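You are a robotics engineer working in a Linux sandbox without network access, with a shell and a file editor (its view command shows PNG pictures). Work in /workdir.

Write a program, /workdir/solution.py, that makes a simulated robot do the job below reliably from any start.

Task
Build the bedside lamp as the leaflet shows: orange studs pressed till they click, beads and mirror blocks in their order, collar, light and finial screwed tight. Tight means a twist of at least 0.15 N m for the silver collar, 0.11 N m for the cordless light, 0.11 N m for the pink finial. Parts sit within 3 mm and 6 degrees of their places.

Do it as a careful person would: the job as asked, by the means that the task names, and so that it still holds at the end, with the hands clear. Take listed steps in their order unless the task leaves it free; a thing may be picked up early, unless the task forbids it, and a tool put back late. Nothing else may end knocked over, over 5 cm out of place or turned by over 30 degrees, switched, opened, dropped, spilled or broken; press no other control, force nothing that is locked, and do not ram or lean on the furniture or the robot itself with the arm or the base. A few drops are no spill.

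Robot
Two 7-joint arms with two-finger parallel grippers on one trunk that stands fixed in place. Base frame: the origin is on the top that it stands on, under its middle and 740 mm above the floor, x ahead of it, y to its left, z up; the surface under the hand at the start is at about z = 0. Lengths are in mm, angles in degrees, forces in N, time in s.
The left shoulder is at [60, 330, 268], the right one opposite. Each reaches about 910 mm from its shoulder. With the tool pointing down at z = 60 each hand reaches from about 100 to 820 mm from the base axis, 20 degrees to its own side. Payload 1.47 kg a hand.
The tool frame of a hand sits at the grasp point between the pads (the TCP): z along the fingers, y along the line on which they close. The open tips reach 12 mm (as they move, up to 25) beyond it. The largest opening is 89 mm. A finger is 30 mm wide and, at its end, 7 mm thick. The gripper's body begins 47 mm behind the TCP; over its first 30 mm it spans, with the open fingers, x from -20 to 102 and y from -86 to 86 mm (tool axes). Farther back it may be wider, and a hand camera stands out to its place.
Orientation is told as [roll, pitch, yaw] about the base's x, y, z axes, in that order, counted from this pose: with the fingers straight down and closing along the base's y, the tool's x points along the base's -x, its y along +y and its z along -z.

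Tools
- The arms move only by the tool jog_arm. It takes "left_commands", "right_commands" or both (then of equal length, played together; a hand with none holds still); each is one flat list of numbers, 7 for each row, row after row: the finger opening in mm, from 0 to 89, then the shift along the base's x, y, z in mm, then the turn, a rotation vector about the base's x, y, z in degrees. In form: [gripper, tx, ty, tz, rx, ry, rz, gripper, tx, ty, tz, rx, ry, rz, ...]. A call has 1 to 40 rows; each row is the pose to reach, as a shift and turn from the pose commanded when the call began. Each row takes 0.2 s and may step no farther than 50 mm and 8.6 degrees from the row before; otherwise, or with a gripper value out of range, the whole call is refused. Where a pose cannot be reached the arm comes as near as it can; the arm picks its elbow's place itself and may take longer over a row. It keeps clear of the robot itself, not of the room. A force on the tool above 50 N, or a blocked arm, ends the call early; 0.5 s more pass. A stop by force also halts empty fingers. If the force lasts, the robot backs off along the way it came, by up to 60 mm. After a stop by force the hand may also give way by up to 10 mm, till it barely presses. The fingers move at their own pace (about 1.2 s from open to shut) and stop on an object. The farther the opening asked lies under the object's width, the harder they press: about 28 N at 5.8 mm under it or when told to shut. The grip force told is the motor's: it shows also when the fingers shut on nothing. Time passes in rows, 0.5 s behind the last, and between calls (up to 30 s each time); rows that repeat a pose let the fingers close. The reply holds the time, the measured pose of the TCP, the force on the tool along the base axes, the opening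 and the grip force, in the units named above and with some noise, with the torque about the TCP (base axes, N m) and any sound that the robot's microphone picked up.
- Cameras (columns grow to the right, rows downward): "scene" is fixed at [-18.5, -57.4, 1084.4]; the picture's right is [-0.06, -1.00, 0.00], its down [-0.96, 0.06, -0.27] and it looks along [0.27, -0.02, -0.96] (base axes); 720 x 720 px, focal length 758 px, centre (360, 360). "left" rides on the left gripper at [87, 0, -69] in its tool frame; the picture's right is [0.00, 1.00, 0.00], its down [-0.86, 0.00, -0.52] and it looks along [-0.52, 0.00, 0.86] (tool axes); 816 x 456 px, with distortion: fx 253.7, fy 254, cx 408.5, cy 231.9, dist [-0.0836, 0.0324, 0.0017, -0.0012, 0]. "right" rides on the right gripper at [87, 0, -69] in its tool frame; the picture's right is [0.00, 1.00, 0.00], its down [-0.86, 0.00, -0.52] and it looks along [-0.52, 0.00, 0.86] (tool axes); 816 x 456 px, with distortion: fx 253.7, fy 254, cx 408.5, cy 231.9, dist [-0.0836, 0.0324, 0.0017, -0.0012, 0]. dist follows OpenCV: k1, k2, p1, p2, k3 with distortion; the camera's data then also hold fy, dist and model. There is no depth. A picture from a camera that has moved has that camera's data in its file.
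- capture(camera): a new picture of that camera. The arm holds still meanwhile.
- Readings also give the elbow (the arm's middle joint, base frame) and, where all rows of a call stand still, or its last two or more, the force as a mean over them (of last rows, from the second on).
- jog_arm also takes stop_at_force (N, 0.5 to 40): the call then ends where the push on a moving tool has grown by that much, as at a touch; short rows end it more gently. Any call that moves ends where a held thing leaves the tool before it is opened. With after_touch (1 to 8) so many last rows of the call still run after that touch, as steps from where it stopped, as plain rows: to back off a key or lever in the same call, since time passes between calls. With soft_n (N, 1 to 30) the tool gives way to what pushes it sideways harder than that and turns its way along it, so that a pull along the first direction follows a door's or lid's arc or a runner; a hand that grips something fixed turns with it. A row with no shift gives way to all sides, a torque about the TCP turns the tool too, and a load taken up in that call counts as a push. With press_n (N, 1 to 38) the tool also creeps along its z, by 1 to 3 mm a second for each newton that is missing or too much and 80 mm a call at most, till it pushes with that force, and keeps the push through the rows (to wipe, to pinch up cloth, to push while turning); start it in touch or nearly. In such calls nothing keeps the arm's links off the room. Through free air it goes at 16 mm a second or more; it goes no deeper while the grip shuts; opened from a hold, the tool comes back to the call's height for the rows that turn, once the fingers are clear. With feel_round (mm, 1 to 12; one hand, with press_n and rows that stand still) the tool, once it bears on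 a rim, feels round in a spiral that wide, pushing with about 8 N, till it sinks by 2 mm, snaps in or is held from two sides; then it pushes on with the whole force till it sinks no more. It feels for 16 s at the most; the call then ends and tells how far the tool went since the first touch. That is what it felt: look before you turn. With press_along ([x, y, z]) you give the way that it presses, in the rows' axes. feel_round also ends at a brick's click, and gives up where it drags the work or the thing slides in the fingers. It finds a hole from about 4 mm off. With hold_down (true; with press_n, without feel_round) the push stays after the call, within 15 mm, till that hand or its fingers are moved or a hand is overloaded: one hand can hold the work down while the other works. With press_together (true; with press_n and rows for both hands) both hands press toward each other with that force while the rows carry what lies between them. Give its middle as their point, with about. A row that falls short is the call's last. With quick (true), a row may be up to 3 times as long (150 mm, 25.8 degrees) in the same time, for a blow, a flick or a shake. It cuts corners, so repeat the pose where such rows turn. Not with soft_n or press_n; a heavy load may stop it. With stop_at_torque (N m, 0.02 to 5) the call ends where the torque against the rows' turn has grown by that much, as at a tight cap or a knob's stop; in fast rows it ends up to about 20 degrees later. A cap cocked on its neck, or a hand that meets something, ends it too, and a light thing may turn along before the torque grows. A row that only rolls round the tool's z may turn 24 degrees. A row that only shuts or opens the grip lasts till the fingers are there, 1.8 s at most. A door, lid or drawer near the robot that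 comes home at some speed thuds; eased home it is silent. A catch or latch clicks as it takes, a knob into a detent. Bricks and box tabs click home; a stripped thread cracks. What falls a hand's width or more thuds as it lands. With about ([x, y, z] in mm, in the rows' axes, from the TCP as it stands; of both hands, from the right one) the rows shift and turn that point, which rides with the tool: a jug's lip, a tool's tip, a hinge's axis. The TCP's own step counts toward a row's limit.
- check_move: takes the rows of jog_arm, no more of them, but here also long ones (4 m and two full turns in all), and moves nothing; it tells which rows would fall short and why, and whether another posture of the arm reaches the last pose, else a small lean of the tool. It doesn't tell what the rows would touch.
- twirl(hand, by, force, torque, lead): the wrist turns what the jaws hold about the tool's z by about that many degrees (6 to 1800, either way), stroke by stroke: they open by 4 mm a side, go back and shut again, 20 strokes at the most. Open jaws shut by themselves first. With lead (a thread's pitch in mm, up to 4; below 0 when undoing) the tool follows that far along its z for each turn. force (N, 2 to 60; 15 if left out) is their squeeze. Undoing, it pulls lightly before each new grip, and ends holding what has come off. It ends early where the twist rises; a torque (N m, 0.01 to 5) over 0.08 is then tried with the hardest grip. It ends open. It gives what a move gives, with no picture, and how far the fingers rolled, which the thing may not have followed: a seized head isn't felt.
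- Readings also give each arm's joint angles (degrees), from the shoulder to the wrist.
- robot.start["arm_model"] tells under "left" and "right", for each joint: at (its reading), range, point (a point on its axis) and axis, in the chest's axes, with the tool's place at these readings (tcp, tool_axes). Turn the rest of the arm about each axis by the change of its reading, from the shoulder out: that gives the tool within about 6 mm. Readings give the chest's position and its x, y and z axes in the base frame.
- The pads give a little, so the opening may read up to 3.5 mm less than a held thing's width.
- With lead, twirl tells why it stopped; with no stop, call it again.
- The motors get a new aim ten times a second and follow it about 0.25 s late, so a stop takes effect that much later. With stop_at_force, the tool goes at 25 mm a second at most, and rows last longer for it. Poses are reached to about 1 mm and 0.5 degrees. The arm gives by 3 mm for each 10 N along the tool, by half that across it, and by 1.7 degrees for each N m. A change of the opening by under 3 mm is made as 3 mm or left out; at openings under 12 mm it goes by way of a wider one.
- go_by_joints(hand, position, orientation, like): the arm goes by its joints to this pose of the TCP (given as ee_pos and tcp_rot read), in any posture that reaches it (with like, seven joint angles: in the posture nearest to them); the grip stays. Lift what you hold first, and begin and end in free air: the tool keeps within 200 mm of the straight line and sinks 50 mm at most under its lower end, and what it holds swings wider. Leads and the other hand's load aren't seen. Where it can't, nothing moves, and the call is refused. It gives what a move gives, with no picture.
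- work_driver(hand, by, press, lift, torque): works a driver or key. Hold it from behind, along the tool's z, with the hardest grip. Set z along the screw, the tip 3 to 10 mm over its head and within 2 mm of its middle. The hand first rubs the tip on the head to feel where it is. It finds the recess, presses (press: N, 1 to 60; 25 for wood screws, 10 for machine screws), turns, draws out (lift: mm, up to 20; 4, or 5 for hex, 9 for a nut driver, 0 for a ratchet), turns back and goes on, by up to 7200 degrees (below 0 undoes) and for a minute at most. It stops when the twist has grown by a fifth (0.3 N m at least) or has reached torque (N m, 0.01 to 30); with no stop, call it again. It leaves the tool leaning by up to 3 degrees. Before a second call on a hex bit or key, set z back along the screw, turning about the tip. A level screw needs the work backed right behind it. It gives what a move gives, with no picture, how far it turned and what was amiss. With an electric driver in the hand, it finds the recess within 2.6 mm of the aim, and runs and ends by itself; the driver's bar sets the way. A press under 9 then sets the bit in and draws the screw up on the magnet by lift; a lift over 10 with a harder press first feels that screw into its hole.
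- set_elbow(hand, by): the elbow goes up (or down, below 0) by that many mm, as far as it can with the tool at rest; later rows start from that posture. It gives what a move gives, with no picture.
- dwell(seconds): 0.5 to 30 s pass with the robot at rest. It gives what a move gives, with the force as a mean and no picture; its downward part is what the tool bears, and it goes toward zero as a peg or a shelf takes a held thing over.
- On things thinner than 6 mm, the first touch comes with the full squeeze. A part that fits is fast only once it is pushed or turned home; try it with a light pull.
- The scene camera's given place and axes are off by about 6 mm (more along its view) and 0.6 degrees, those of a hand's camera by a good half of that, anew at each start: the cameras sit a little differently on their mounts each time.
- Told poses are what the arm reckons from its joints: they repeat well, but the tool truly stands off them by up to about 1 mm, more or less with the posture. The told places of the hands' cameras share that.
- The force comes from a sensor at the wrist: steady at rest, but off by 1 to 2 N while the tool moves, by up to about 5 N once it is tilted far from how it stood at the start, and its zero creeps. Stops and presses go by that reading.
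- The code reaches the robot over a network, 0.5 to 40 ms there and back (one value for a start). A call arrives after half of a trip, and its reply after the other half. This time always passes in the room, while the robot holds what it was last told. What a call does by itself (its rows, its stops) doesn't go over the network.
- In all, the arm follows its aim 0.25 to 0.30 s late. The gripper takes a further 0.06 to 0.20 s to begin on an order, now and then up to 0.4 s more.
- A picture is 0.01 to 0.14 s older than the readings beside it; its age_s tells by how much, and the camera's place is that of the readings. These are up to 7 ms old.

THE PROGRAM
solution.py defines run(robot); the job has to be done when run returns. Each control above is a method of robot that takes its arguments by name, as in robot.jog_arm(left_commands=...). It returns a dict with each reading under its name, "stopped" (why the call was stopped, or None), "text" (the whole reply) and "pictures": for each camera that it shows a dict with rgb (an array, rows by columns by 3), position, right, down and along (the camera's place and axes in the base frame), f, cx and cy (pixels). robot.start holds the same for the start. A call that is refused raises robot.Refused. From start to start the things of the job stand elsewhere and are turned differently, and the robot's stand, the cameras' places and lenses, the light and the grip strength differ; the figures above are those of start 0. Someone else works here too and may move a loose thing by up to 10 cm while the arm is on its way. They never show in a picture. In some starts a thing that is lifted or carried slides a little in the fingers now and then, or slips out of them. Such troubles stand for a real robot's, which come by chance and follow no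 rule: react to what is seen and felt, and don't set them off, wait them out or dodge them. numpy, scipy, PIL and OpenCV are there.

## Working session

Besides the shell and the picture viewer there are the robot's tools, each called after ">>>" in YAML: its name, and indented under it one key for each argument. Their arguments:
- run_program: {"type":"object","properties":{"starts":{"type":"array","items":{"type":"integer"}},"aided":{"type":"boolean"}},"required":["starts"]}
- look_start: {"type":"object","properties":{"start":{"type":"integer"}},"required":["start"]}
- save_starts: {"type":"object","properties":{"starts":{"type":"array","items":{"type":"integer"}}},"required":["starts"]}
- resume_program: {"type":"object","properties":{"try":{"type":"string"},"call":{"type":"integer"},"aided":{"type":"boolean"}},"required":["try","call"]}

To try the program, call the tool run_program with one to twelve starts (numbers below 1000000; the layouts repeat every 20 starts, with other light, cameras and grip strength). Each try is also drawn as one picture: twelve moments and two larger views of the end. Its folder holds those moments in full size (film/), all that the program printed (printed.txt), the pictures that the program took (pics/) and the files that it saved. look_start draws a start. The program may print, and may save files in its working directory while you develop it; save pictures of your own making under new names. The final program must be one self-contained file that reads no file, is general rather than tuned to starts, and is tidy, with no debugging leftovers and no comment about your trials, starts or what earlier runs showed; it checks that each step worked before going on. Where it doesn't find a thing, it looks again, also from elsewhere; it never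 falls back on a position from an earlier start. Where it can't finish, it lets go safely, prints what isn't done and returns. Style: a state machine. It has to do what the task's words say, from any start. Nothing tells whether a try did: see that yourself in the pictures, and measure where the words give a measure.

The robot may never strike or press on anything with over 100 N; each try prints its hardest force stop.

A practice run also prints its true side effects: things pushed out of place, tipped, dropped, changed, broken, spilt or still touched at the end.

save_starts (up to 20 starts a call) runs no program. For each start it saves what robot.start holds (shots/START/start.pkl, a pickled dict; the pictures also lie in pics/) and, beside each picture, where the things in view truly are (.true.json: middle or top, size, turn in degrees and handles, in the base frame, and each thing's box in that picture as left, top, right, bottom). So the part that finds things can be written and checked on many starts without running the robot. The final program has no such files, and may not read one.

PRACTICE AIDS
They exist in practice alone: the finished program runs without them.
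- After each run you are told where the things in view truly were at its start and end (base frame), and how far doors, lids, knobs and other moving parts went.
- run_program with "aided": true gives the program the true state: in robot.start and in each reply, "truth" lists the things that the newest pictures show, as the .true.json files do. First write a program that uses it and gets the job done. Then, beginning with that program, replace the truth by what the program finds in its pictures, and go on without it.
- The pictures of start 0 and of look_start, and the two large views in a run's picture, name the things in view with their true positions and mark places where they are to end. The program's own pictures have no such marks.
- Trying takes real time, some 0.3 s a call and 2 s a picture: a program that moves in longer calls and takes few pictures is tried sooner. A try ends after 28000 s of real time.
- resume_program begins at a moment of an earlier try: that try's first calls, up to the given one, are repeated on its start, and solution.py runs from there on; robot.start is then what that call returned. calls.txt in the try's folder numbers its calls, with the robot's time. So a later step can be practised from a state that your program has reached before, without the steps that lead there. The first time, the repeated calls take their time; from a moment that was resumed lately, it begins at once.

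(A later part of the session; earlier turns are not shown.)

>>> run_program:
  starts: [100,101,102,103,104,105,106,107,108,109,111,114]
  aided: true

```text
start 100: the program ran to its end; ended at 1544 s after 877 calls; force stops 0; side effects: none; picture: runs/022_start100/film.png
truly, at the start (base frame, mm): lamp base middle [392.0, -53.0, 93.0], turned -45.0 degrees; black bead middle [271.0, 321.0, 17.0], turned -154.0 degrees; mirror block middle [439.0, 188.0, 24.0], turned -124.0 degrees; pink bead middle [218.0, -6.0, 17.0], turned 21.0 degrees; mirror block middle [324.0, 130.0, 24.0], turned 0.0 degrees; blue bead middle [183.0, -154.0, 13.0], turned -90.0 degrees; mirror block middle [390.0, 95.0, 24.0], turned 177.0 degrees; black bead middle [403.0, 266.0, 17.0], turned -40.0 degrees; lamp shade middle [391.0, -424.0, 51.0], turned -146.0 degrees; orange gem stud middle [282.0, -274.0, 19.0], turned 90.0 degrees; orange gem stud middle [173.0, 20.0, 9.0], turned 35.0 degrees; orange gem stud middle [296.0, 23.0, 19.0], turned -5.0 degrees; orange gem stud middle [358.0, -184.0, 19.0], turned -32.0 degrees; silver collar middle [217.0, -451.0, 22.0], turned 150.0 degrees; cordless light middle [472.0, -186.0, 31.0], turned 170.0 degrees; pink finial middle [369.0, 185.0, 21.0], turned -119.0 degrees
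truly, at the end (base frame, mm): lamp base middle [393.0, -55.0, 93.0], turned -44.0 degrees; black bead middle [269.0, 323.0, 17.0], turned -156.0 degrees; mirror block middle [439.0, 188.0, 24.0], turned -124.0 degrees; pink bead middle [218.0, -6.0, 17.0], turned 21.0 degrees; mirror block middle [324.0, 130.0, 24.0], turned 0.0 degrees; blue bead middle [183.0, -154.0, 13.0], turned -90.0 degrees; mirror block middle [390.0, 95.0, 24.0], turned 177.0 degrees; black bead middle [403.0, 266.0, 17.0], turned -40.0 degrees; lamp shade middle [558.0, 223.0, 57.0], turned 79.0 degrees; orange gem stud middle [282.0, -274.0, 19.0], turned 90.0 degrees; orange gem stud middle [173.0, 20.0, 9.0], turned 35.0 degrees; orange gem stud middle [296.0, 23.0, 19.0], turned -5.0 degrees; orange gem stud middle [358.0, -184.0, 19.0], turned -32.0 degrees; silver collar middle [393.0, -55.0, 180.0], turned -140.0 degrees; cordless light middle [393.0, -55.0, 221.0], turned 107.0 degrees; pink finial middle [369.0, 185.0, 21.0], turned -119.0 degrees
drop 6
fell [(array([  5.,  -0., 183.]), 54)]
Step 3: the lamp shade slipped out of the fingers.
Step 3: the lamp shade does not show in its place.
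shade on
drop 25
fell [(array([ -0.,   4., 182.]), 54)]
Step 3: the lamp shade slipped out of the fingers.
Step 3: the left hand cannot rise.
Step 3: the left hand cannot rise.
Step 3: the left hand cannot rise.
Step 3: the left hand cannot rise.
shade on
drop 100
fell [(array([  63., -181.,   72.]), 90)]
Step 3: the lamp shade slipped out of the fingers.
Step 3: the lamp is not where it was.
shade on
drop 55
fell [(array([165., 277.,  57.]), 17)]
Step 3: the lamp shade slipped out of the fingers.
Step 3: the lamp shade is not where it was.
Step 3: the lamp shade is not where it was.
Step 3: the lamp shade is nowhere to be seen.
Step 3: the lamp shade does not show in its place.
Step 3: the lamp shade is not where it was.
Step 3: the lamp shade is nowhere to be seen.
Step 3: the lamp shade does not show in its place.
TIME CAP
Not done: lamp shade, orange stud, orange stud, orange stud, orange stud, black bead, mirror block, pink bead, mirror block, blue bead, mirror block, black bead, pink finial.
real time 5255 pictures 182

start 101: the program ran to its end; ended at 587 s after 247 calls; force stops 0; side effects: ml shade is still touched; picture: runs/022_start101/film.png
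truly, at the start (base frame, mm): lamp base middle [366.0, 56.0, 93.0], turned -92.0 degrees; black bead middle [70.0, 59.0, 7.0], turned 153.0 degrees; mirror block middle [290.0, 403.0, 24.0], turned -88.0 degrees; pink bead middle [160.0, 227.0, 17.0], turned 61.0 degrees; mirror block middle [304.0, 334.0, 24.0], turned -14.0 degrees; blue bead middle [190.0, -26.0, 17.0], turned -1.0 degrees; mirror block middle [345.0, 138.0, 24.0], turned -178.0 degrees; black bead middle [347.0, 233.0, 17.0], turned 3.0 degrees; lamp shade middle [317.0, -318.0, 51.0], turned 129.0 degrees; orange gem stud middle [207.0, -149.0, 19.0], turned 32.0 degrees; orange gem stud middle [155.0, -181.0, 19.0], turned 21.0 degrees; orange gem stud middle [194.0, 38.0, 19.0], turned -131.0 degrees; orange gem stud middle [352.0, -103.0, 19.0], turned 15.0 degrees; silver collar middle [442.0, -152.0, 22.0], turned 115.0 degrees; cordless light middle [428.0, -40.0, 31.0], turned -106.0 degrees; pink finial middle [294.0, 248.0, 21.0], turned 21.0 degrees
truly, at the end (base frame, mm): lamp base middle [366.0, 55.0, 93.0], turned -93.0 degrees; black bead middle [70.0, 59.0, 7.0], turned 153.0 degrees; mirror block middle [290.0, 403.0, 24.0], turned -88.0 degrees; pink bead middle [160.0, 227.0, 17.0], turned 61.0 degrees; mirror block middle [304.0, 334.0, 24.0], turned -14.0 degrees; blue bead middle [190.0, -26.0, 17.0], turned -1.0 degrees; mirror block middle [345.0, 138.0, 24.0], turned -178.0 degrees; black bead middle [347.0, 233.0, 17.0], turned 3.0 degrees; lamp shade middle [425.0, 63.0, 334.0], turned 174.0 degrees; orange gem stud middle [207.0, -149.0, 19.0], turned 32.0 degrees; orange gem stud middle [155.0, -181.0, 19.0], turned 21.0 degrees; orange gem stud middle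 [194.0, 38.0, 19.0], turned -131.0 degrees; orange gem stud middle [352.0, -103.0, 19.0], turned 15.0 degrees; silver collar middle [366.0, 55.0, 180.0], turned -10.0 degrees; cordless light middle [366.0, 55.0, 221.0], turned 160.0 degrees; pink finial middle [294.0, 248.0, 21.0], turned 21.0 degrees
drop 12
fell [(array([  6.,   0., 183.]), 49)]
Step 3: the lamp shade slipped out of the fingers.
Step 3: the lamp shade does not show in its place.
Step 3: the left hand cannot rise.
Step 3: the left hand cannot rise.
Step 3: the left hand cannot rise.
Step 3: the left hand cannot rise.
Step 3: the left hand cannot rise.
Step 3: the left hand cannot rise.
Step 3: the left hand cannot rise.
Not done: lamp shade, orange stud, orange stud, orange stud, orange stud, black bead, mirror block, pink bead, mirror block, blue bead, mirror block, black bead, pink finial.
real time 2742 pictures 47

start 102: the program ran to its end; ended at 1161 s after 592 calls; force stops 1, the hardest at 50 N; side effects: none; picture: runs/022_start102/film.png
truly, at the start (base frame, mm): lamp base middle [395.0, -30.0, 93.0], turned 149.0 degrees; black bead middle [283.0, -61.0, 17.0], turned 131.0 degrees; mirror block middle [370.0, 259.0, 24.0], turned 45.0 degrees; pink bead middle [184.0, 259.0, 14.0], turned 76.0 degrees; mirror block middle [474.0, 298.0, 24.0], turned 40.0 degrees; blue bead middle [250.0, 15.0, 17.0], turned 93.0 degrees; mirror block middle [367.0, 114.0, 24.0], turned -60.0 degrees; black bead middle [308.0, 355.0, 17.0], turned 130.0 degrees; lamp shade middle [395.0, -285.0, 51.0], turned -90.0 degrees; orange gem stud middle [168.0, 82.0, 9.0], turned 119.0 degrees; orange gem stud middle [142.0, -22.0, 9.0], turned 107.0 degrees; orange gem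 stud middle [267.0, -309.0, 19.0], turned -56.0 degrees; orange gem stud middle [497.0, -280.0, 19.0], turned 25.0 degrees; silver collar middle [365.0, -384.0, 22.0], turned -51.0 degrees; cordless light middle [376.0, -139.0, 31.0], turned 119.0 degrees; pink finial middle [495.0, 62.0, 21.0], turned -159.0 degrees
truly, at the end (base frame, mm): lamp base middle [393.0, -25.0, 93.0], turned 143.0 degrees; black bead middle [283.0, -61.0, 17.0], turned 131.0 degrees; mirror block middle [370.0, 259.0, 24.0], turned 45.0 degrees; pink bead middle [178.0, 260.0, 12.0], turned 69.0 degrees; mirror block middle [474.0, 298.0, 24.0], turned 40.0 degrees; blue bead middle [250.0, 15.0, 17.0], turned 93.0 degrees; mirror block middle [366.0, 109.0, 24.0], turned -62.0 degrees; black bead middle [308.0, 355.0, 17.0], turned 130.0 degrees; lamp shade middle [392.0, -25.0, 210.0], turned 110.0 degrees; orange gem stud middle [168.0, 82.0, 9.0], turned 119.0 degrees; orange gem stud middle [142.0, -22.0, 9.0], turned 107.0 degrees; orange gem stud middle [267.0, -309.0, 19.0], turned -56.0 degrees; orange gem stud middle [497.0, -280.0, 19.0], turned 25.0 degrees; silver collar middle [393.0, -25.0, 180.0], turned 112.0 degrees; cordless light middle [393.0, -25.0, 221.0], turned -41.0 degrees; pink finial middle [451.0, 179.0, 21.0], turned -9.0 degrees
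drop 20
fell [(array([ 11.,  15., 210.]), 7)]
Step 3: the lamp shade slipped out of the fingers.
Step 3: the lamp shade does not show in its place.
shade on
drop 90
fell [(array([-21., 104.,  62.]), 11)]
Step 3: the lamp shade slipped out of the fingers.
shade on
drop 8
fell [(array([ -3.,  -9., 183.]), 42)]
Step 3: the lamp shade slipped out of the fingers.
shade on
drop 115
fell [(array([-164.,  244.,   71.]), 90)]
Step 3: the lamp shade slipped out of the fingers.
shade on
The lamp is built.
real time 4493 pictures 119

start 103: the program ran to its end; ended at 1389 s after 796 calls; force stops 0; side effects: none; picture: runs/022_start103/film.png
truly, at the start (base frame, mm): lamp base middle [393.0, 17.0, 93.0], turned 12.0 degrees; black bead middle [55.0, 74.0, 7.0], turned 170.0 degrees; mirror block middle [407.0, 354.0, 24.0], turned -69.0 degrees; pink bead middle [201.0, 31.0, 17.0], turned -9.0 degrees; mirror block middle [493.0, 190.0, 24.0], turned 60.0 degrees; blue bead middle [218.0, 112.0, 17.0], turned 67.0 degrees; mirror block middle [310.0, 156.0, 24.0], turned 99.0 degrees; black bead middle [458.0, 275.0, 17.0], turned 116.0 degrees; lamp shade middle [242.0, -359.0, 51.0], turned -8.0 degrees; orange gem stud middle [161.0, -256.0, 9.0], turned 12.0 degrees; orange gem stud middle [241.0, -71.0, 19.0], turned 75.0 degrees; orange gem stud middle [168.0, -116.0, 8.0], turned -59.0 degrees; orange gem stud middle [412.0, -152.0, 19.0], turned -91.0 degrees; silver collar middle [375.0, -110.0, 22.0], turned 81.0 degrees; cordless light middle [472.0, -124.0, 31.0], turned 70.0 degrees; pink finial middle [485.0, -14.0, 21.0], turned 136.0 degrees
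truly, at the end (base frame, mm): lamp base middle [392.0, 17.0, 93.0], turned 8.0 degrees; black bead middle [55.0, 74.0, 7.0], turned 170.0 degrees; mirror block middle [407.0, 354.0, 24.0], turned -69.0 degrees; pink bead middle [201.0, 31.0, 17.0], turned -9.0 degrees; mirror block middle [492.0, 191.0, 24.0], turned 60.0 degrees; blue bead middle [218.0, 112.0, 17.0], turned 67.0 degrees; mirror block middle [310.0, 156.0, 24.0], turned 99.0 degrees; black bead middle [458.0, 275.0, 17.0], turned 116.0 degrees; lamp shade middle [455.0, 141.0, 56.0], turned -4.0 degrees; orange gem stud middle [161.0, -256.0, 9.0], turned 12.0 degrees; orange gem stud middle [241.0, -71.0, 19.0], turned 75.0 degrees; orange gem stud middle [168.0, -116.0, 8.0], turned -59.0 degrees; orange gem stud middle [412.0, -152.0, 19.0], turned -91.0 degrees; silver collar middle [392.0, 17.0, 180.0], turned 97.0 degrees; cordless light middle [392.0, 17.0, 221.0], turned -166.0 degrees; pink finial middle [451.0, -300.0, 21.0], turned -60.0 degrees
Step 2: the cordless light is not where it was.
Step 2: the cordless light slipped out of the fingers.
drop 35
fell [(array([  2.,   5., 182.]), 48)]
Step 3: the lamp shade slipped out of the fingers.
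shade on
drop 5
fell [(array([ -1., -10., 195.]), 59)]
Step 3: the lamp shade slipped out of the fingers.
Step 3: the lamp shade does not show in its place.
shade on
drop 65
fell [(array([ 63., 124.,  56.]), 166)]
Step 3: the lamp shade slipped out of the fingers.
Step 3: the fingers did not close on the lamp shade.
Step 3: the fingers did not close on the lamp shade.
Step 3: the fingers did not close on the lamp shade.
Step 3: the fingers did not close on the lamp shade.
Step 3: the fingers did not close on the lamp shade.
Step 3: the fingers did not close on the lamp shade.
Step 3: the fingers did not close on the lamp shade.
Step 3: the fingers did not close on the lamp shade.
Not done: lamp shade, orange stud, orange stud, orange stud, orange stud, black bead, mirror block, pink bead, mirror block, blue bead, mirror block, black bead, pink finial.
real time 4781 pictures 154

start 104: the program ran to its end; ended at 1525 s after 803 calls; force stops 0; side effects: none; picture: runs/022_start104/film.png
truly, at the start (base frame, mm): lamp base middle [317.0, -78.0, 93.0], turned 167.0 degrees; black bead middle [238.0, 43.0, 17.0], turned -131.0 degrees; mirror block middle [362.0, 113.0, 24.0], turned -27.0 degrees; pink bead middle [98.0, -77.0, 7.0], turned -10.0 degrees; mirror block middle [312.0, 22.0, 24.0], turned 38.0 degrees; blue bead middle [92.0, 127.0, 7.0], turned 54.0 degrees; mirror block middle [438.0, -125.0, 24.0], turned -108.0 degrees; black bead middle [423.0, -37.0, 17.0], turned 29.0 degrees; lamp shade middle [369.0, -432.0, 51.0], turned -140.0 degrees; orange gem stud middle [122.0, -137.0, 9.0], turned 13.0 degrees; orange gem stud middle [142.0, -11.0, 19.0], turned 24.0 degrees; orange gem stud middle [163.0, -109.0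, 19.0], turned 37.0 degrees; orange gem stud middle [372.0, -277.0, 19.0], turned 34.0 degrees; silver collar middle [370.0, -186.0, 22.0], turned -133.0 degrees; cordless light middle [429.0, -193.0, 31.0], turned 7.0 degrees; pink finial middle [344.0, 219.0, 21.0], turned -153.0 degrees
truly, at the end (base frame, mm): lamp base middle [320.0, -1.0, 93.0], turned 131.0 degrees; black bead middle [238.0, 43.0, 17.0], turned -131.0 degrees; mirror block middle [362.0, 113.0, 24.0], turned -27.0 degrees; pink bead middle [98.0, -77.0, 7.0], turned -10.0 degrees; mirror block middle [345.0, 71.0, 24.0], turned 41.0 degrees; blue bead middle [92.0, 127.0, 7.0], turned 54.0 degrees; mirror block middle [438.0, -125.0, 24.0], turned -108.0 degrees; black bead middle [423.0, -37.0, 17.0], turned 29.0 degrees; lamp shade middle [246.0, -170.0, 72.0], turned -32.0 degrees; orange gem stud middle [404.0, 166.0, 19.0], turned 118.0 degrees; orange gem stud middle [142.0, -11.0, 19.0], turned 24.0 degrees; orange gem stud middle [404.0, 256.0, 19.0], turned 127.0 degrees; orange gem stud middle [372.0, -277.0, 19.0], turned 34.0 degrees; silver collar middle [320.0, -1.0, 180.0], turned -151.0 degrees; cordless light middle [320.0, -1.0, 221.0], turned -61.0 degrees; pink finial middle [344.0, 219.0, 21.0], turned -153.0 degrees
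drop 6
fell [(array([ -1.,  -5., 184.]), 52)]
Step 3: the lamp shade slipped out of the fingers.
Step 3: the lamp shade does not show in its place.
Step 3: the lamp shade did not slide on.
shade on
drop 25
fell [(array([10., 27., 76.]), 3)]
Step 3: the lamp shade slipped out of the fingers.
Step 3: the lamp shade is not where it was.
Step 3: the lamp shade is not where it was.
Step 3: the lamp is not where it was.
shade on
drop 100
fell [(array([ -74., -170.,   72.]), 90)]
Step 3: the lamp shade slipped out of the fingers.
Step 3: the lamp shade is not where it was.
Step 3: the lamp shade is not where it was.
Step 3: the lamp shade is not where it was.
TIME CAP
Not done: lamp shade, orange stud, orange stud, orange stud, orange stud, black bead, mirror block, pink bead, mirror block, blue bead, mirror block, black bead, pink finial.
real time 5285 pictures 164

start 105: the program ran to its end; ended at 1592 s after 830 calls; force stops 0; side effects: none; picture: runs/022_start105/film.png
truly, at the start (base frame, mm): lamp base middle [323.0, 43.0, 93.0], turned -175.0 degrees; black bead middle [112.0, 90.0, 7.0], turned 75.0 degrees; mirror block middle [469.0, 47.0, 24.0], turned 77.0 degrees; pink bead middle [254.0, 369.0, 17.0], turned 57.0 degrees; mirror block middle [339.0, 174.0, 24.0], turned -43.0 degrees; blue bead middle [273.0, 220.0, 17.0], turned 74.0 degrees; mirror block middle [480.0, 228.0, 24.0], turned 117.0 degrees; black bead middle [473.0, 294.0, 17.0], turned -26.0 degrees; lamp shade middle [361.0, -241.0, 51.0], turned -97.0 degrees; orange gem stud middle [249.0, 121.0, 19.0], turned -154.0 degrees; orange gem stud middle [174.0, -182.0, 9.0], turned 46.0 degrees; orange gem stud middle [195.0, -137.0, 19.0], turned 45.0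 degrees; orange gem stud middle [439.0, -142.0, 19.0], turned -158.0 degrees; silver collar middle [454.0, -96.0, 22.0], turned -68.0 degrees; cordless light middle [334.0, -359.0, 31.0], turned 128.0 degrees; pink finial middle [408.0, 301.0, 21.0], turned 54.0 degrees
truly, at the end (base frame, mm): lamp base middle [322.0, 43.0, 93.0], turned -179.0 degrees; black bead middle [323.0, -149.0, 17.0], turned 75.0 degrees; mirror block middle [469.0, 47.0, 24.0], turned 77.0 degrees; pink bead middle [254.0, 369.0, 17.0], turned 57.0 degrees; mirror block middle [339.0, 174.0, 24.0], turned -43.0 degrees; blue bead middle [273.0, 220.0, 17.0], turned 74.0 degrees; mirror block middle [480.0, 228.0, 24.0], turned 117.0 degrees; black bead middle [473.0, 294.0, 17.0], turned -26.0 degrees; lamp shade middle [224.0, 43.0, 72.0], turned -85.0 degrees; orange gem stud middle [451.0, -337.0, 19.0], turned 83.0 degrees; orange gem stud middle [174.0, -182.0, 9.0], turned 46.0 degrees; orange gem stud middle [195.0, -137.0, 19.0], turned 45.0 degrees; orange gem stud middle [439.0, -142.0, 19.0], turned -158.0 degrees; silver collar middle [322.0, 43.0, 180.0], turned -43.0 degrees; cordless light middle [322.0, 43.0, 221.0], turned -12.0 degrees; pink finial middle [408.0, 301.0, 21.0], turned 54.0 degrees
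drop 12
fell [(array([  2.,  -6., 182.]), 50)]
Step 3: the lamp shade slipped out of the fingers.
Step 3: the lamp shade does not show in its place.
Step 3: the lamp shade did not slide on.
shade on
drop 45
fell [(array([-98.,  -1.,  72.]), 90)]
Step 3: the lamp shade slipped out of the fingers.
Step 3: the lamp shade is not where it was.
Step 3: the lamp shade is not where it was.
Step 3: the lamp shade is not where it was.
Step 3: the lamp shade is not where it was.
Step 3: the lamp shade is not where it was.
Step 3: the lamp shade is not where it was.
Step 3: the lamp shade is not where it was.
TIME CAP
Not done: lamp shade, orange stud, orange stud, orange stud, orange stud, black bead, mirror block, pink bead, mirror block, blue bead, mirror block, black bead, pink finial.
real time 5247 pictures 172

start 106: the program ran to its end; ended at 1432 s after 835 calls; force stops 0; side effects: ml shade on the floor; picture: runs/022_start106/film.png
truly, at the start (base frame, mm): lamp base middle [265.0, -105.0, 93.0], turned -90.0 degrees; black bead middle [217.0, 2.0, 17.0], turned -147.0 degrees; mirror block middle [367.0, 30.0, 24.0], turned 14.0 degrees; pink bead middle [95.0, -174.0, 7.0], turned -8.0 degrees; mirror block middle [381.0, -104.0, 24.0], turned 152.0 degrees; blue bead middle [87.0, -14.0, 7.0], turned 148.0 degrees; mirror block middle [395.0, -173.0, 24.0], turned -177.0 degrees; black bead middle [351.0, 179.0, 17.0], turned 157.0 degrees; lamp shade middle [345.0, -385.0, 51.0], turned -90.0 degrees; orange gem stud middle [229.0, -383.0, 19.0], turned -24.0 degrees; orange gem stud middle [250.0, -343.0, 19.0], turned 101.0 degrees; orange gem stud middle [149.0, -267.0, 19.0], turned -6.0 degrees; orange gem stud middle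 [172.0, -453.0, 19.0], turned 6.0 degrees; silver collar middle [267.0, -480.0, 22.0], turned 143.0 degrees; cordless light middle [309.0, -261.0, 31.0], turned 14.0 degrees; pink finial middle [318.0, -184.0, 21.0], turned -149.0 degrees
truly, at the end (base frame, mm): lamp base middle [264.0, -105.0, 93.0], turned -99.0 degrees; black bead middle [217.0, 2.0, 17.0], turned -147.0 degrees; mirror block middle [367.0, 30.0, 24.0], turned 14.0 degrees; pink bead middle [95.0, -174.0, 7.0], turned -8.0 degrees; mirror block middle [381.0, -104.0, 24.0], turned 152.0 degrees; blue bead middle [87.0, -14.0, 7.0], turned 148.0 degrees; mirror block middle [395.0, -173.0, 24.0], turned -177.0 degrees; black bead middle [351.0, 179.0, 17.0], turned 157.0 degrees; lamp shade middle [568.0, 1941.0, -678.0], turned -30.0 degrees; orange gem stud middle [229.0, -383.0, 19.0], turned -24.0 degrees; orange gem stud middle [250.0, -343.0, 19.0], turned 101.0 degrees; orange gem stud middle [149.0, -267.0, 19.0], turned -6.0 degrees; orange gem stud middle [172.0, -453.0, 19.0], turned 6.0 degrees; silver collar middle [264.0, -105.0, 180.0], turned -55.0 degrees; cordless light middle [264.0, -105.0, 221.0], turned 14.0 degrees; pink finial middle [280.0, 112.0, 21.0], turned -75.0 degrees
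Step 2: the cordless light is not where it was.
Step 2: the cordless light slipped out of the fingers.
drop 20
fell [(array([ 15.,  -4., 197.]), 53)]
Step 3: the lamp shade slipped out of the fingers.
shade on
drop 90
fell [(array([ 277., 2012., -678.]), 90)]
Step 3: the lamp shade slipped out of the fingers.
Step 3: the lamp shade is nowhere to be seen.
Step 3: the lamp shade does not show in its place.
Step 3: the lamp shade is nowhere to be seen.
Step 3: the lamp shade does not show in its place.
Step 3: the lamp shade is not where it was.
Step 3: the lamp shade is nowhere to be seen.
Step 3: the lamp shade does not show in its place.
Step 3: the lamp shade is nowhere to be seen.
Not done: lamp shade, orange stud, orange stud, orange stud, orange stud, black bead, mirror block, pink bead, mirror block, blue bead, mirror block, black bead, pink finial.
real time 4925 pictures 183

start 107: the program ran to its end; ended at 995 s after 496 calls; force stops 0; side effects: none; picture: runs/022_start107/film.png
truly, at the start (base frame, mm): lamp base middle [378.0, 78.0, 93.0], turned -56.0 degrees; black bead middle [219.0, 272.0, 17.0], turned -124.0 degrees; mirror block middle [357.0, 371.0, 24.0], turned 28.0 degrees; pink bead middle [206.0, 341.0, 17.0], turned -166.0 degrees; mirror block middle [402.0, 424.0, 24.0], turned -56.0 degrees; blue bead middle [119.0, 120.0, 7.0], turned -163.0 degrees; mirror block middle [373.0, 239.0, 24.0], turned -103.0 degrees; black bead middle [345.0, 306.0, 17.0], turned -25.0 degrees; lamp shade middle [450.0, -261.0, 51.0], turned -110.0 degrees; orange gem stud middle [284.0, 39.0, 19.0], turned -140.0 degrees; orange gem stud middle [309.0, -31.0, 19.0], turned 9.0 degrees; orange gem stud middle [303.0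, -129.0, 19.0], turned 81.0 degrees; orange gem stud middle [273.0, -311.0, 19.0], turned -40.0 degrees; silver collar middle [322.0, -285.0, 22.0], turned 153.0 degrees; cordless light middle [481.0, -63.0, 31.0], turned -101.0 degrees; pink finial middle [500.0, 338.0, 21.0], turned 104.0 degrees
truly, at the end (base frame, mm): lamp base middle [377.0, 77.0, 93.0], turned -54.0 degrees; black bead middle [219.0, 272.0, 17.0], turned -124.0 degrees; mirror block middle [357.0, 371.0, 24.0], turned 28.0 degrees; pink bead middle [206.0, 341.0, 17.0], turned -166.0 degrees; mirror block middle [402.0, 424.0, 24.0], turned -56.0 degrees; blue bead middle [119.0, 120.0, 7.0], turned -163.0 degrees; mirror block middle [373.0, 239.0, 24.0], turned -103.0 degrees; black bead middle [345.0, 306.0, 17.0], turned -25.0 degrees; lamp shade middle [360.0, 39.0, 67.0], turned -74.0 degrees; orange gem stud middle [284.0, 39.0, 19.0], turned -140.0 degrees; orange gem stud middle [309.0, -31.0, 19.0], turned 9.0 degrees; orange gem stud middle [303.0, -129.0, 19.0], turned 81.0 degrees; orange gem stud middle [273.0, -311.0, 19.0], turned -40.0 degrees; silver collar middle [377.0, 77.0, 180.0], turned -101.0 degrees; cordless light middle [377.0, 77.0, 221.0], turned 99.0 degrees; pink finial middle [500.0, 338.0, 21.0], turned 104.0 degrees
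drop 35
fell [(array([-19., -38.,  67.]), 17)]
Step 3: the lamp shade slipped out of the fingers.
Step 3: the lamp shade is not where it was.
Step 3: the lamp shade is not where it was.
Step 3: the lamp shade is not where it was.
Step 3: the lamp shade is not where it was.
Step 3: the lamp shade is nowhere to be seen.
Step 3: the lamp shade does not show in its place.
Step 3: the lamp shade is not where it was.
Step 3: the lamp shade is not where it was.
Not done: lamp shade, orange stud, orange stud, orange stud, orange stud, black bead, mirror block, pink bead, mirror block, blue bead, mirror block, black bead, pink finial.
real time 3938 pictures 105

start 108: the program ran to its end; ended at 1311 s after 717 calls; force stops 0; side effects: none; picture: runs/022_start108/film.png
truly, at the start (base frame, mm): lamp base middle [409.0, -20.0, 93.0], turned 43.0 degrees; black bead middle [93.0, 90.0, 7.0], turned 153.0 degrees; mirror block middle [374.0, 133.0, 24.0], turned 64.0 degrees; pink bead middle [266.0, 284.0, 17.0], turned -139.0 degrees; mirror block middle [335.0, 195.0, 24.0], turned -88.0 degrees; blue bead middle [237.0, -6.0, 17.0], turned 117.0 degrees; mirror block middle [384.0, 209.0, 24.0], turned -12.0 degrees; black bead middle [337.0, 253.0, 17.0], turned 86.0 degrees; lamp shade middle [362.0, -406.0, 51.0], turned -148.0 degrees; orange gem stud middle [152.0, 57.0, 9.0], turned -100.0 degrees; orange gem stud middle [173.0, -311.0, 9.0], turned -62.0 degrees; orange gem stud middle [157.0, -96.0, 9.0], turned 149.0 degrees; orange gem stud middle [243.0, -483.0, 19.0], turned -42.0 degrees; silver collar middle [491.0, -308.0, 22.0], turned 119.0 degrees; cordless light middle [381.0, -249.0, 31.0], turned 161.0 degrees;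 pink finial middle [475.0, -153.0, 21.0], turned 116.0 degrees
truly, at the end (base frame, mm): lamp base middle [408.0, -20.0, 93.0], turned 42.0 degrees; black bead middle [93.0, 90.0, 7.0], turned 153.0 degrees; mirror block middle [374.0, 133.0, 24.0], turned 64.0 degrees; pink bead middle [266.0, 284.0, 17.0], turned -139.0 degrees; mirror block middle [335.0, 195.0, 24.0], turned -88.0 degrees; blue bead middle [237.0, -6.0, 17.0], turned 117.0 degrees; mirror block middle [384.0, 209.0, 24.0], turned -12.0 degrees; black bead middle [337.0, 253.0, 17.0], turned 86.0 degrees; lamp shade middle [407.0, -19.0, 210.0], turned -77.0 degrees; orange gem stud middle [152.0, 57.0, 9.0], turned -100.0 degrees; orange gem stud middle [173.0, -311.0, 9.0], turned -62.0 degrees; orange gem stud middle [157.0, -96.0, 9.0], turned 149.0 degrees; orange gem stud middle [243.0, -483.0, 19.0], turned -42.0 degrees; cordless light middle [408.0, -20.0, 221.0], turned 140.0 degrees; pink finial middle [475.0, -153.0, 21.0], turned 116.0 degrees
Step 2: the cordless light is not where it was.
drop 6
fell [(array([  6.,  -9., 197.]), 60)]
Step 3: the lamp shade slipped out of the fingers.
Step 3: the lamp shade does not show in its place.
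shade on
drop 25
fell [(array([ -0.,   2., 182.]), 54)]
Step 3: the lamp shade slipped out of the fingers.
Step 3: the lamp shade has slid in the fingers.
shade on
drop 100
fell [(array([-162.,   -3.,   51.]), 0)]
Step 3: the lamp shade slipped out of the fingers.
shade on
drop 55
fell [(array([  40., -324.,   72.]), 90)]
Step 3: the lamp shade slipped out of the fingers.
shade on
The lamp is built.
real time 4751 pictures 149

start 109: the program ran to its end; ended at 1111 s after 640 calls; force stops 0; side effects: none; picture: runs/022_start109/film.png
truly, at the start (base frame, mm): lamp base middle [310.0, -77.0, 93.0], turned -90.0 degrees; black bead middle [200.0, -141.0, 17.0], turned 142.0 degrees; mirror block middle [385.0, 165.0, 24.0], turned -58.0 degrees; pink bead middle [193.0, 1.0, 17.0], turned 158.0 degrees; mirror block middle [393.0, 43.0, 24.0], turned -118.0 degrees; blue bead middle [246.0, 289.0, 17.0], turned 132.0 degrees; mirror block middle [338.0, 7.0, 24.0], turned 36.0 degrees; black bead middle [447.0, 112.0, 17.0], turned 150.0 degrees; lamp shade middle [390.0, -452.0, 51.0], turned 55.0 degrees; orange gem stud middle [242.0, 27.0, 19.0], turned 143.0 degrees; orange gem stud middle [298.0, -156.0, 19.0], turned -48.0 degrees; orange gem stud middle [171.0, -297.0, 9.0], turned -157.0 degrees; orange gem stud middle [447.0, -322.0, 19.0], turned -62.0 degrees; silver collar middle [371.0, -224.0, 22.0], turned 171.0 degrees; cordless light middle [448.0, -190.0, 31.0], turned 49.0 degrees; pink finial middle [440.0, -137.0, 21.0], turned -176.0 degrees
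truly, at the end (base frame, mm): lamp base middle [307.0, -76.0, 93.0], turned -89.0 degrees; black bead middle [200.0, -141.0, 17.0], turned 142.0 degrees; mirror block middle [385.0, 165.0, 24.0], turned -58.0 degrees; pink bead middle [193.0, 1.0, 17.0], turned 158.0 degrees; mirror block middle [393.0, 43.0, 24.0], turned -118.0 degrees; blue bead middle [246.0, 289.0, 17.0], turned 132.0 degrees; mirror block middle [338.0, 7.0, 24.0], turned 36.0 degrees; black bead middle [447.0, 112.0, 17.0], turned 150.0 degrees; lamp shade middle [218.0, 279.0, 51.0], turned -93.0 degrees; orange gem stud middle [242.0, 27.0, 19.0], turned 143.0 degrees; orange gem stud middle [298.0, -156.0, 19.0], turned -48.0 degrees; orange gem stud middle [171.0, -297.0, 9.0], turned -157.0 degrees; orange gem stud middle [447.0, -322.0, 19.0], turned -62.0 degrees; silver collar middle [307.0, -76.0, 180.0], turned -156.0 degrees; cordless light middle [307.0, -76.0, 221.0], turned 40.0 degrees; pink finial middle [440.0, -137.0, 21.0], turned -176.0 degrees
Step 2: the cordless light is not where it was.
drop 12
fell [(array([ -5.,  -1., 182.]), 54)]
Step 3: the lamp shade slipped out of the fingers.
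shade on
drop 45
fell [(array([-89., 354.,  51.]), 180)]
Step 3: the lamp shade slipped out of the fingers.
Step 3: the fingers did not close on the lamp shade.
Step 3: the fingers did not close on the lamp shade.
Step 3: the fingers did not close on the lamp shade.
Step 3: the fingers did not close on the lamp shade.
Step 3: the fingers did not close on the lamp shade.
Step 3: the fingers did not close on the lamp shade.
Step 3: the fingers did not close on the lamp shade.
Step 3: the fingers did not close on the lamp shade.
Not done: lamp shade, orange stud, orange stud, orange stud, orange stud, black bead, mirror block, pink bead, mirror block, blue bead, mirror block, black bead, pink finial.
real time 4155 pictures 127

start 111: the program ran to its end; ended at 1091 s after 576 calls; force stops 0; side effects: none; picture: runs/022_start111/film.png
truly, at the start (base frame, mm): lamp base middle [314.0, 32.0, 93.0], turned 88.0 degrees; black bead middle [249.0, 349.0, 17.0], turned 116.0 degrees; mirror block middle [394.0, 334.0, 24.0], turned -148.0 degrees; pink bead middle [180.0, 189.0, 13.0], turned -101.0 degrees; mirror block middle [397.0, 236.0, 24.0], turned 46.0 degrees; blue bead middle [86.0, 192.0, 7.0], turned -118.0 degrees; mirror block middle [401.0, -34.0, 24.0], turned -180.0 degrees; black bead middle [471.0, 88.0, 17.0], turned -59.0 degrees; lamp shade middle [416.0, -370.0, 51.0], turned 4.0 degrees; orange gem stud middle [173.0, -225.0, 9.0], turned 2.0 degrees; orange gem stud middle [219.0, 13.0, 19.0], turned -104.0 degrees; orange gem stud middle [157.0, -29.0, 9.0], turned -64.0 degrees; orange gem stud middle [497.0, -224.0, 19.0], turned 115.0 degrees; silver collar middle [377.0, -170.0, 22.0], turned -135.0 degrees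; cordless light middle [444.0, -92.0, 31.0], turned 118.0 degrees; pink finial middle [394.0, 102.0, 21.0], turned -4.0 degrees
truly, at the end (base frame, mm): lamp base middle [313.0, 33.0, 93.0], turned 83.0 degrees; mirror block middle [394.0, 334.0, 24.0], turned -148.0 degrees; pink bead middle [180.0, 189.0, 13.0], turned -101.0 degrees; mirror block middle [397.0, 236.0, 24.0], turned 46.0 degrees; blue bead middle [86.0, 192.0, 7.0], turned -118.0 degrees; mirror block middle [401.0, -34.0, 24.0], turned -180.0 degrees; black bead middle [471.0, 88.0, 17.0], turned -59.0 degrees; lamp shade middle [335.0, 52.0, 69.0], turned 70.0 degrees; orange gem stud middle [173.0, -225.0, 9.0], turned 2.0 degrees; orange gem stud middle [219.0, 13.0, 19.0], turned -104.0 degrees; orange gem stud middle [157.0, -29.0, 9.0], turned -64.0 degrees; orange gem stud middle [497.0, -224.0, 19.0], turned 115.0 degrees; silver collar middle [313.0, 33.0, 180.0], turned -104.0 degrees; cordless light middle [313.0, 33.0, 221.0], turned -2.0 degrees; pink finial middle [330.0, -181.0, 21.0], turned -35.0 degrees
drop 35
fell [(array([22., 19., 69.]), 19)]
Step 3: the lamp shade slipped out of the fingers.
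Step 3: the lamp shade is not where it was.
Step 3: the lamp shade is not where it was.
Step 3: the lamp shade is not where it was.
Step 3: the lamp shade is not where it was.
Step 3: the lamp shade is not where it was.
Step 3: the lamp shade is not where it was.
Step 3: the lamp shade is nowhere to be seen.
Step 3: the lamp shade does not show in its place.
Not done: lamp shade, orange stud, orange stud, orange stud, orange stud, black bead, mirror block, pink bead, mirror block, blue bead, mirror block, black bead, pink finial.
real time 4157 pictures 123

start 114: the program ran to its end; ended at 690 s after 354 calls; force stops 0; side effects: ml shade is still touched; picture: runs/022_start114/film.png
truly, at the start (base frame, mm): lamp base middle [423.0, 99.0, 93.0], turned 156.0 degrees; black bead middle [304.0, 13.0, 17.0], turned -21.0 degrees; mirror block middle [370.0, 451.0, 24.0], turned 79.0 degrees; pink bead middle [300.0, 170.0, 17.0], turned -101.0 degrees; mirror block middle [315.0, 448.0, 24.0], turned -106.0 degrees; blue bead middle [236.0, 466.0, 17.0], turned 21.0 degrees; mirror block middle [346.0, 269.0, 24.0], turned -121.0 degrees; black bead middle [425.0, 415.0, 17.0], turned 168.0 degrees; lamp shade middle [436.0, -206.0, 51.0], turned 177.0 degrees; orange gem stud middle [176.0, 99.0, 9.0], turned -103.0 degrees; orange gem stud middle [217.0, 57.0, 19.0], turned -173.0 degrees; orange gem stud middle [200.0, -3.0, 19.0], turned -80.0 degrees; orange gem stud middle [289.0, -304.0, 19.0], turned 163.0 degrees; silver collar middle [337.0, -73.0, 22.0], turned 154.0 degrees; cordless light middle [484.0, -30.0, 31.0], turned -88.0 degrees; pink finial middle [493.0, 297.0, 21.0], turned -141.0 degrees
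truly, at the end (base frame, mm): lamp base middle [424.0, 101.0, 93.0], turned 147.0 degrees; black bead middle [304.0, 13.0, 17.0], turned -21.0 degrees; mirror block middle [370.0, 451.0, 24.0], turned 79.0 degrees; pink bead middle [300.0, 170.0, 17.0], turned -101.0 degrees; mirror block middle [315.0, 448.0, 24.0], turned -106.0 degrees; blue bead middle [236.0, 466.0, 17.0], turned 21.0 degrees; mirror block middle [346.0, 269.0, 24.0], turned -121.0 degrees; black bead middle [425.0, 415.0, 17.0], turned 168.0 degrees; lamp shade middle [429.0, 41.0, 317.0], turned -155.0 degrees; orange gem stud middle [176.0, 99.0, 9.0], turned -103.0 degrees; orange gem stud middle [217.0, 57.0, 19.0], turned -173.0 degrees; orange gem stud middle [200.0, -3.0, 19.0], turned -80.0 degrees; orange gem stud middle [289.0, -304.0, 19.0], turned 163.0 degrees; silver collar middle [424.0, 101.0, 180.0], turned 155.0 degrees; cordless light middle [424.0, 101.0, 221.0], turned 174.0 degrees; pink finial middle [493.0, 297.0, 21.0], turned -141.0 degrees
Step 2: the cordless light is not where it was.
Step 2: the cordless light is not where it was.
drop 20
fell [(array([  1.,  -9., 182.]), 44)]
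Step 3: the lamp shade slipped out of the fingers.
Step 3: the left hand cannot rise.
Step 3: the left hand cannot rise.
Step 3: the left hand cannot rise.
Step 3: the left hand cannot rise.
Step 3: the left hand cannot rise.
Step 3: the left hand cannot rise.
Step 3: the left hand cannot rise.
Step 3: the left hand cannot rise.
Not done: lamp shade, orange stud, orange stud, orange stud, orange stud, black bead, mirror block, pink bead, mirror block, blue bead, mirror block, black bead, pink finial.
real time 3009 pictures 70
```

```bash
cd /workdir
for s in 101 114 100; do echo == $s; grep -m1 -B9 -A4 "cannot rise" runs/022_start$s/trace.txt | cut -c1-260; done; echo; grep -B14 -A3 "50 N\|above" runs/022_start102/trace.txt | cut -c1-240 | head -40
```

```text
== 101
      . l jog_a  [419.3  91.4 316.4] [   0  -20 -120] F [ 0 -1 -1] w 88.7    
      . l go_by  [471.8  61.6 316.9] [ 0 40  4] F [1 0 0] w 88.7 [  20   38    5   52   18  125 -145]   
      . l jog_a  [436.5  60.9 263.4] [ 0 40  4] F [ 1 -1 -1] w 38.4    
   grip [ 0.  -0.  21.8] [-0.1 -0.  -1. ] opening 38.0 cost 15.9
    hover #46 lamp shade [340.2  54.2 155.6] tilt 48 yaw 35 score 0.52 [0.2 0.4 0. ] err [-0.2  0.2 -0.2] true tilt 49 yaw 173.0 [105.0, 261.0]
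      . l jog_a {'stop_at_force': 10} [413.8  58.2 224.9] [ 0 40  3] F [1 0 0] w 38.4    
      . l jog_a  [413.9  58.2 224.9] [ 0 40  3] F [1 0 0] w 23.6    
      . l jog_a  [472.7  61.5 316.5] [ 0 40  3] F [ 1  0 -1] w 23.6    
      . l jog_a  [471.6  62.7 365.1] [ 0 40  4] F [ 1  0 -1] w 23.6    
SETBACK the left hand cannot rise
STATE recover 2 sb 3 t 2632 568
      . l jog_a  [471.8  62.3 364.6] [ 0 40  4] F [ 1  0 -1] w 23.6    
      . l jog_a  [471.1  63.3 366.5] [ 0 40  4] F [ 1  0 -1] w 23.6    
SETBACK the left hand cannot rise
== 114
      . l go_by  [440.8  -3.2 316.4] [  0 -40 100] F [-1  0 -1] w 88.8 [ 53  42  -2  45 -21 127 -37]   
      . l jog_a  [435.3  30.2 263.5] [  0 -40 100] F [-1  0 -1] w 37.7    
   grip [ 0.   0.  20.4] [ 0. -0. -1.] opening 38.0 cost 5.3
    hover #68 lamp shade [419.1 120.7 150.5] tilt 42 yaw -58 score 0.48 [-0.   0.9  0. ] err [-0.1  0.4 -1.3] true tilt 44 yaw -157.0 [100.0, 264.0]
      . l jog_a {'stop_at_force': 10} [430.4  55.1 224.5] [  0 -40 100] F [-1  0  0] w 37.7    
      . l jog_a  [431.9  54.5 225.8] [  0 -40 100] F [ 2 -1  1] w 22.4    
    in hand #69 lamp shade score 0.48 -> 0.51 seen [-0.2 -0.1] true [-0.5  1.1 -1.3] tilt (44, 43)
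      . l jog_a  [440.6  -1.6 315.7] [  0 -40 100] F [-1  0 -1] w 22.4    
      . l jog_a  [439.8  -1.1 347.4] [  0 -40 100] F [-1  0 -1] w 22.4    
SETBACK the left hand cannot rise
STATE recover 2 sb 2 t 2917 670
      . l jog_a  [440.1  -1.1 347.2] [  0 -40 100] F [-1  0 -1] w 22.4    
      . l jog_a  [440.2  -1.1 348. ] [  0 -40 100] F [-1  0 -1] w 22.4    
SETBACK the left hand cannot rise
== 100
      . l go_by  [509.7  20.5 315.6] [ 0 50 30] F [0 0 0] w 88.8 [  14   42    6   51   37  117 -122]   
      . l jog_a  [461.  -9. 248.] [ 0 50 31] F [1 0 0] w 37.6    
   grip [ 5.  -0.  20.4] [-0.1  0.  -1. ] opening 38.0 cost 8.0
    hover #64 lamp shade [364.1 -66.2 156.6] tilt 53 yaw 65 score 0.58 [0.  0.1 0. ] err [ 0.3 -0.4 -0.8] true tilt 54 yaw -161.0 [103.0, 261.0]
      . l jog_a {'stop_at_force': 10} [434.7 -24.4 213.6] [ 0 50 31] F [1 1 1] w 37.6    
      . l jog_a  [434.7 -24.4 213.6] [ 0 50 31] F [1 1 1] w 23.6    
    in hand #65 lamp shade score 0.58 -> 0.56 seen [-0.3  0.7] true [ 0.7  0.6 -0.5] tilt (54, 53)
      . l jog_a  [510.   20.2 315.9] [ 0 50 31] F [0 1 0] w 23.6    
      . l jog_a  [509.6  21.1 374.4] [ 0 50 31] F [1 1 0] w 23.6    
SETBACK the left hand cannot rise
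STATE recover 2 sb 2 t 3104 700
      . l jog_a  [509.6  21.  374.3] [ 0 50 31] F [0 0 0] w 23.6    
      . l jog_a  [509.6  20.9 375. ] [ 0 50 31] F [1 0 0] w 23.6    
SETBACK the left hand cannot rise

    examine #109 lamp shade [219.2 177.   70.5] tilt 89 yaw -10 score 0.51 [(89, 454), (89, 441), (93, 316), (93, 312), (0, -327)] err [ 0.1 -2.2 -0.1] true tilt 90 yaw 166.0 [-2.0, 144.0]
STATE pick 2 sb 1 t 4280 1066
      . l jog_a  [217.5 176.9 312.5] [  0   0 -80] F [0 0 1] w 88.9    
      . l go_by  [216.9 176.3 372.3] [  0   0 -80] F [0 0 0] w 88.9 [ 37 -49   4 132   3  97 139]   
      . l go_by  [243.9 277.9 313.8] [ 0 60 76] F [0 0 1] w 88.9 [ -32  -34   -5  146   36  115 -137]   
      . l jog_a  [244.6 277.6 119.4] [ 0 60 76] F [0 0 1] w 37.7    
   grip [ 9.   0.  22.9] [-0.5  0.  -0.9] opening 38.0 cost 20.2
    hover #110 lamp shade [219.5 181.1  70.5] tilt 89 yaw -10 score 0.50 [0.3 4.1 0. ] err [ 0.3  1.9 -0.1] true tilt 90 yaw 166.0 [-2.0, 144.0]
      . l jog_a {'stop_at_force': 10} [243.8 281.5  75.7] [ 0 60 76] F [0 0 1] w 37.7    
      . l jog_a  [243.9 281.5  75.8] [ 0 60 76] F [0 0 1] w 23.1    
      . l jog_a  [243.7 282.  354.9] [ 0 60 76] F [0 0 0] w 23.1    
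STATE set_down 2 sb 1 t 4327 1087
      . l go_by  [243.9 281.6 485.4] [ 0 60 76] F [0 0 0] w 23.1 [ -29  -32   -8  119   46  134 -118]   
      . l go_by  [416.3 174.  460.2] [-4 16 30] F [0 0 0] w 23.1 [  17   -5   -2   84   14  110 -132]   
      . l go_by  [452.1  -4.  479.8] [-3 -7  1] F [0 0 0] w 23.1 [  43    9   -2   66   -2   98 -138] stopped (left hand): the force on the tool passed its limit at 50 N (the readings are from after the stop); the commanded pose is   
   travel failed the left arm stopped on its way
      . l go_by  [ 366.7 -220.1  391.2] [  0 -30   0] F [0 0 0] w 22.9 [  71   23    0   67  -28   81 -107]   
      . l jog_a  [ 364.7 -219.3  139.5] [  0 -30   0] F [0 0 0] w 22.9    
```

```bash
cd /workdir && for s in 104 105; do echo == $s; grep -m1 -B22 "did not slide on" runs/022_start$s/trace.txt | cut -c1-200; done; for s in 103 106 108 109 114; do echo == $s; grep -B3 "light is not where" runs/022_start$s/trace.txt | grep -v "^      \." | cut -c1-200; done
```

```text
== 104
   grip [ 5.  -0.  21.8] [ 0.1 -0.  -1. ] opening 38.0 cost 9.8
    hover #64 lamp shade [311.7 -49.  154. ] tilt 50 yaw -118 score 0.43 [0.4 1.9 0. ] err [ 0.4  1.7 -3.8] true tilt 52 yaw -73.0 [106.0, 261.0]
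      . r jog_a {'stop_at_force': 10} [ 324.  -130.   212.6] [  0  55 -82] F [0 0 0] w 37.6    
      . r jog_a  [ 324.  -130.1  212.5] [  0  55 -82] F [ 0 -1  0] w 24.0    
    in hand #65 lamp shade score 0.43 -> 0.34 seen [-0.5 -0.6] true [ 2.  -1.6 -2. ] tilt (54, 50)
      . r jog_a  [ 339.  -231.3  316.1] [  0  55 -82] F [ 0  0 -1] w 23.6    
      . r jog_a  [ 339.5 -230.7  394.2] [  0  55 -82] F [ 0  0 -1] w 23.6    
STATE carry 2 sb 2 t 2741 638
      . r go_by  [ 339.9 -230.6  454.6] [  0  55 -82] F [ 0  0 -1] w 23.6 [   3  -30  -17  121   44  105 -104]   
      . r go_by  [325.  -77.5 392.8] [   0    0 -110] F [ 0  0 -1] w 23.6 [ 43 -20   0 110   0  90 -26]   
    in hand #66 lamp shade score 0.34 -> 0.42 seen [-0.2  0.4] true [-2.4  0.6 -3. ] tilt (9, 5)
    lamp #66 cordless light [316.9 -75.9 184.6] tilt 0 yaw 75 score 0.51 [-7.2  3.3  0. ] 1 err [-0.1  1.1  0.1] true tilt 0 yaw -33.0 [185.0, 258.0]
      . r jog_a {'stop_at_force': 8} [317.4 -74.9 316.7] [   0    0 -110] F [ 0  0 -1] w 23.6    
    in hand #67 lamp shade score 0.34 -> 0.44 seen [-0.1  0.4] true [-2.2  0.1 -3.1] tilt (9, 5)
    lamp #67 cordless light [316.9 -76.5 184.6] tilt 0 yaw 75 score 0.51 [ 0.  -0.6  0. ] 1 err [-0.1  0.5  0.1] true tilt 0 yaw -33.0 [185.0, 258.0]
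      . r jog_a {'stop_at_force': 8} [318.2 -76.3 293.9] [   0    0 -110] F [ 0  0 -1] w 23.6    
STATE slide_on 2 sb 2 t 2799 647
      . r jog_a {'stop_at_force': 4} [318.7 -75.7 285.5] [   0    0 -110] F [0 0 0] w 23.6  row 9 (right hand): the force on the tool changed by as much as was asked; the commanded pose now lies on th
      . r jog_a {'press_n': 8, 'feel_round': 4, 'press_along': [0, 0, -1]} [321.4 -70.4 283. ] [   0    0 -110] F [0 0 7] w 23.6    [' [2.7, 4.8, -2.3]']
      . r jog_a  [320.9 -70.7 283.2] [   0    0 -110] F [1 2 4] w 23.6    
      . r jog_a  [320.4 -71.4 283.7] [   0    0 -110] F [0 1 1] w 23.6    
    left 14.5 lowest 0.0
SETBACK the lamp shade did not slide on
== 105
   grip [ 5.  -0.  20.4] [-0.1 -0.  -1. ] opening 38.0 cost 9.6
    hover #46 lamp shade [342.2  61.2 154.8] tilt 50 yaw -88 score 0.71 [-0.6 -1.4  0. ] err [-0.3 -0.5 -0.9] true tilt 50 yaw -59.0 [90.0, 274.0]
      . r jog_a {'stop_at_force': 10} [293.6  -0.2 216.5] [   0   45 -128] F [ 0  0 -1] w 38.1    
      . r jog_a  [293.5  -0.2 216.5] [   0   45 -128] F [ 0  0 -1] w 23.2    
    in hand #47 lamp shade score 0.71 -> 0.70 seen [0.2 0.2] true [ 1.   0.1 -0.3] tilt (51, 50)
      . r jog_a  [247.5 -57.9 316.3] [   0   45 -128] F [ 0  0 -2] w 22.7    
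      . r jog_a  [247.7 -58.1 396.6] [   0   45 -128] F [ 0  0 -2] w 22.7    
STATE carry 2 sb 2 t 2266 522
      . r go_by  [316.8  32.8 392.3] [   0    0 -117] F [ 0  0 -1] w 22.7 [54 -5  1 96  0 90 -8]   
    in hand #48 lamp shade score 0.70 -> 0.31 seen [-0.7 -0.2] true [-3.2  0.9  0.1] tilt (1, 5)
    lamp #48 cordless light [322.3  44.  184.6] tilt 0 yaw 0 score 0.58 [0.1 0.7 0. ] 1 err [0.3 1.  0.1] true tilt 0 yaw -12.0 [185.0, 258.0]
      . r jog_a {'stop_at_force': 8} [317.   32.6 314.4] [   0    0 -117] F [ 0  0 -1] w 22.7    
    in hand #49 lamp shade score 0.70 -> 0.33 seen [-0.8 -0. ] true [-3.1  0.8  0.2] tilt (1, 5)
    lamp #49 cordless light [322.1  43.4 184.6] tilt 0 yaw 0 score 0.58 [-0.2 -0.6  0. ] 1 err [0.1 0.4 0.1] true tilt 0 yaw -12.0 [185.0, 258.0]
      . r jog_a {'stop_at_force': 8} [315.9  32.3 292.6] [   0    0 -117] F [ 0  0 -1] w 22.7    
STATE slide_on 2 sb 2 t 2319 530
      . r jog_a {'stop_at_force': 4} [317.1  33.1 287.6] [   0    0 -117] F [0 0 0] w 22.7  row 7 (right hand): the force on the tool changed by as much as was asked; the commanded pose now lies on th
      . r jog_a {'press_n': 8, 'feel_round': 4, 'press_along': [0, 0, -1]} [311.7  31.3 285.6] [   1    1 -118] F [-1 -5  9] w 22.4    [' [-5.5, -2.0, -1.6]']
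      . r jog_a  [311.6  30.8 285.6] [   0    0 -118] F [ 0 -2  4] w 22.4    
      . r jog_a  [310.9  30.7 285.5] [   0    0 -118] F [ 1 -1  2] w 22.4    
      . r jog_a  [310.8  30.6 285.5] [   0    0 -118] F [0 0 0] w 22.4    
    left 17.9 lowest 0.0
SETBACK the lamp shade did not slide on
== 103
    examine #25 cordless light [ 453.5 -155.4   30.9] tilt 90 yaw -76 score 0.34 [(90, 85), (90, 26), (0, -79), (90, -91)] err [-0.2  0.2 -0.1] true tilt 90 yaw 70.0 [10.0, 52.0]
SETBACK the cordless light is not where it was
== 106
    examine #25 cordless light [ 273.7 -265.3   30.9] tilt 89 yaw 5 score 0.34 [(90, 81), (90, 40), (90, -1), (0, -71)] err [ 1.  -0.7 -0.1] true tilt 90 yaw 14.0 [10.0, 52.0]
SETBACK the cordless light is not where it was
== 108
   grip [-0.  -0.   8.9] [ 0.9  0.  -0.3] opening 53.5 cost 10.2
    hover #26 cordless light [ 416.6 -257.    30.9] tilt 90 yaw 0 score 0.06 [0.  1.8 0. ] err [71.4 53.5  1.9] true tilt 90 yaw -82.0 [2.0, 57.0]
SETBACK the cordless light is not where it was
== 109
    examine #25 cordless light [ 423.2 -217.1   30.9] tilt 90 yaw -110 score 0.35 [(90, 92), (90, 74), (90, 15), (0, -88)] err [-0.  -0.3 -0.1] true tilt 90 yaw 49.0 [10.0, 52.0]
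SETBACK the cordless light is not where it was
== 114
    examine #25 cordless light [481.5   6.4  30.9] tilt 90 yaw 123 score 0.30 [(90, 51), (90, 36), (90, -31), (0, -65)] err [ 1.6  0.2 -0.1] true tilt 90 yaw -88.0 [10.0, 52.0]
SETBACK the cordless light is not where it was
--
    examine #34 cordless light [ 322.3 -100.7   10. ] tilt 0 yaw 0 score 0.29 [(0, 43), (90, -94), (90, -98), (90, -110)] err [ 0.3  1.3 -0.5] true tilt 0 yaw 119.0 [10.0, 83.0]
SETBACK the cordless light is not where it was
```

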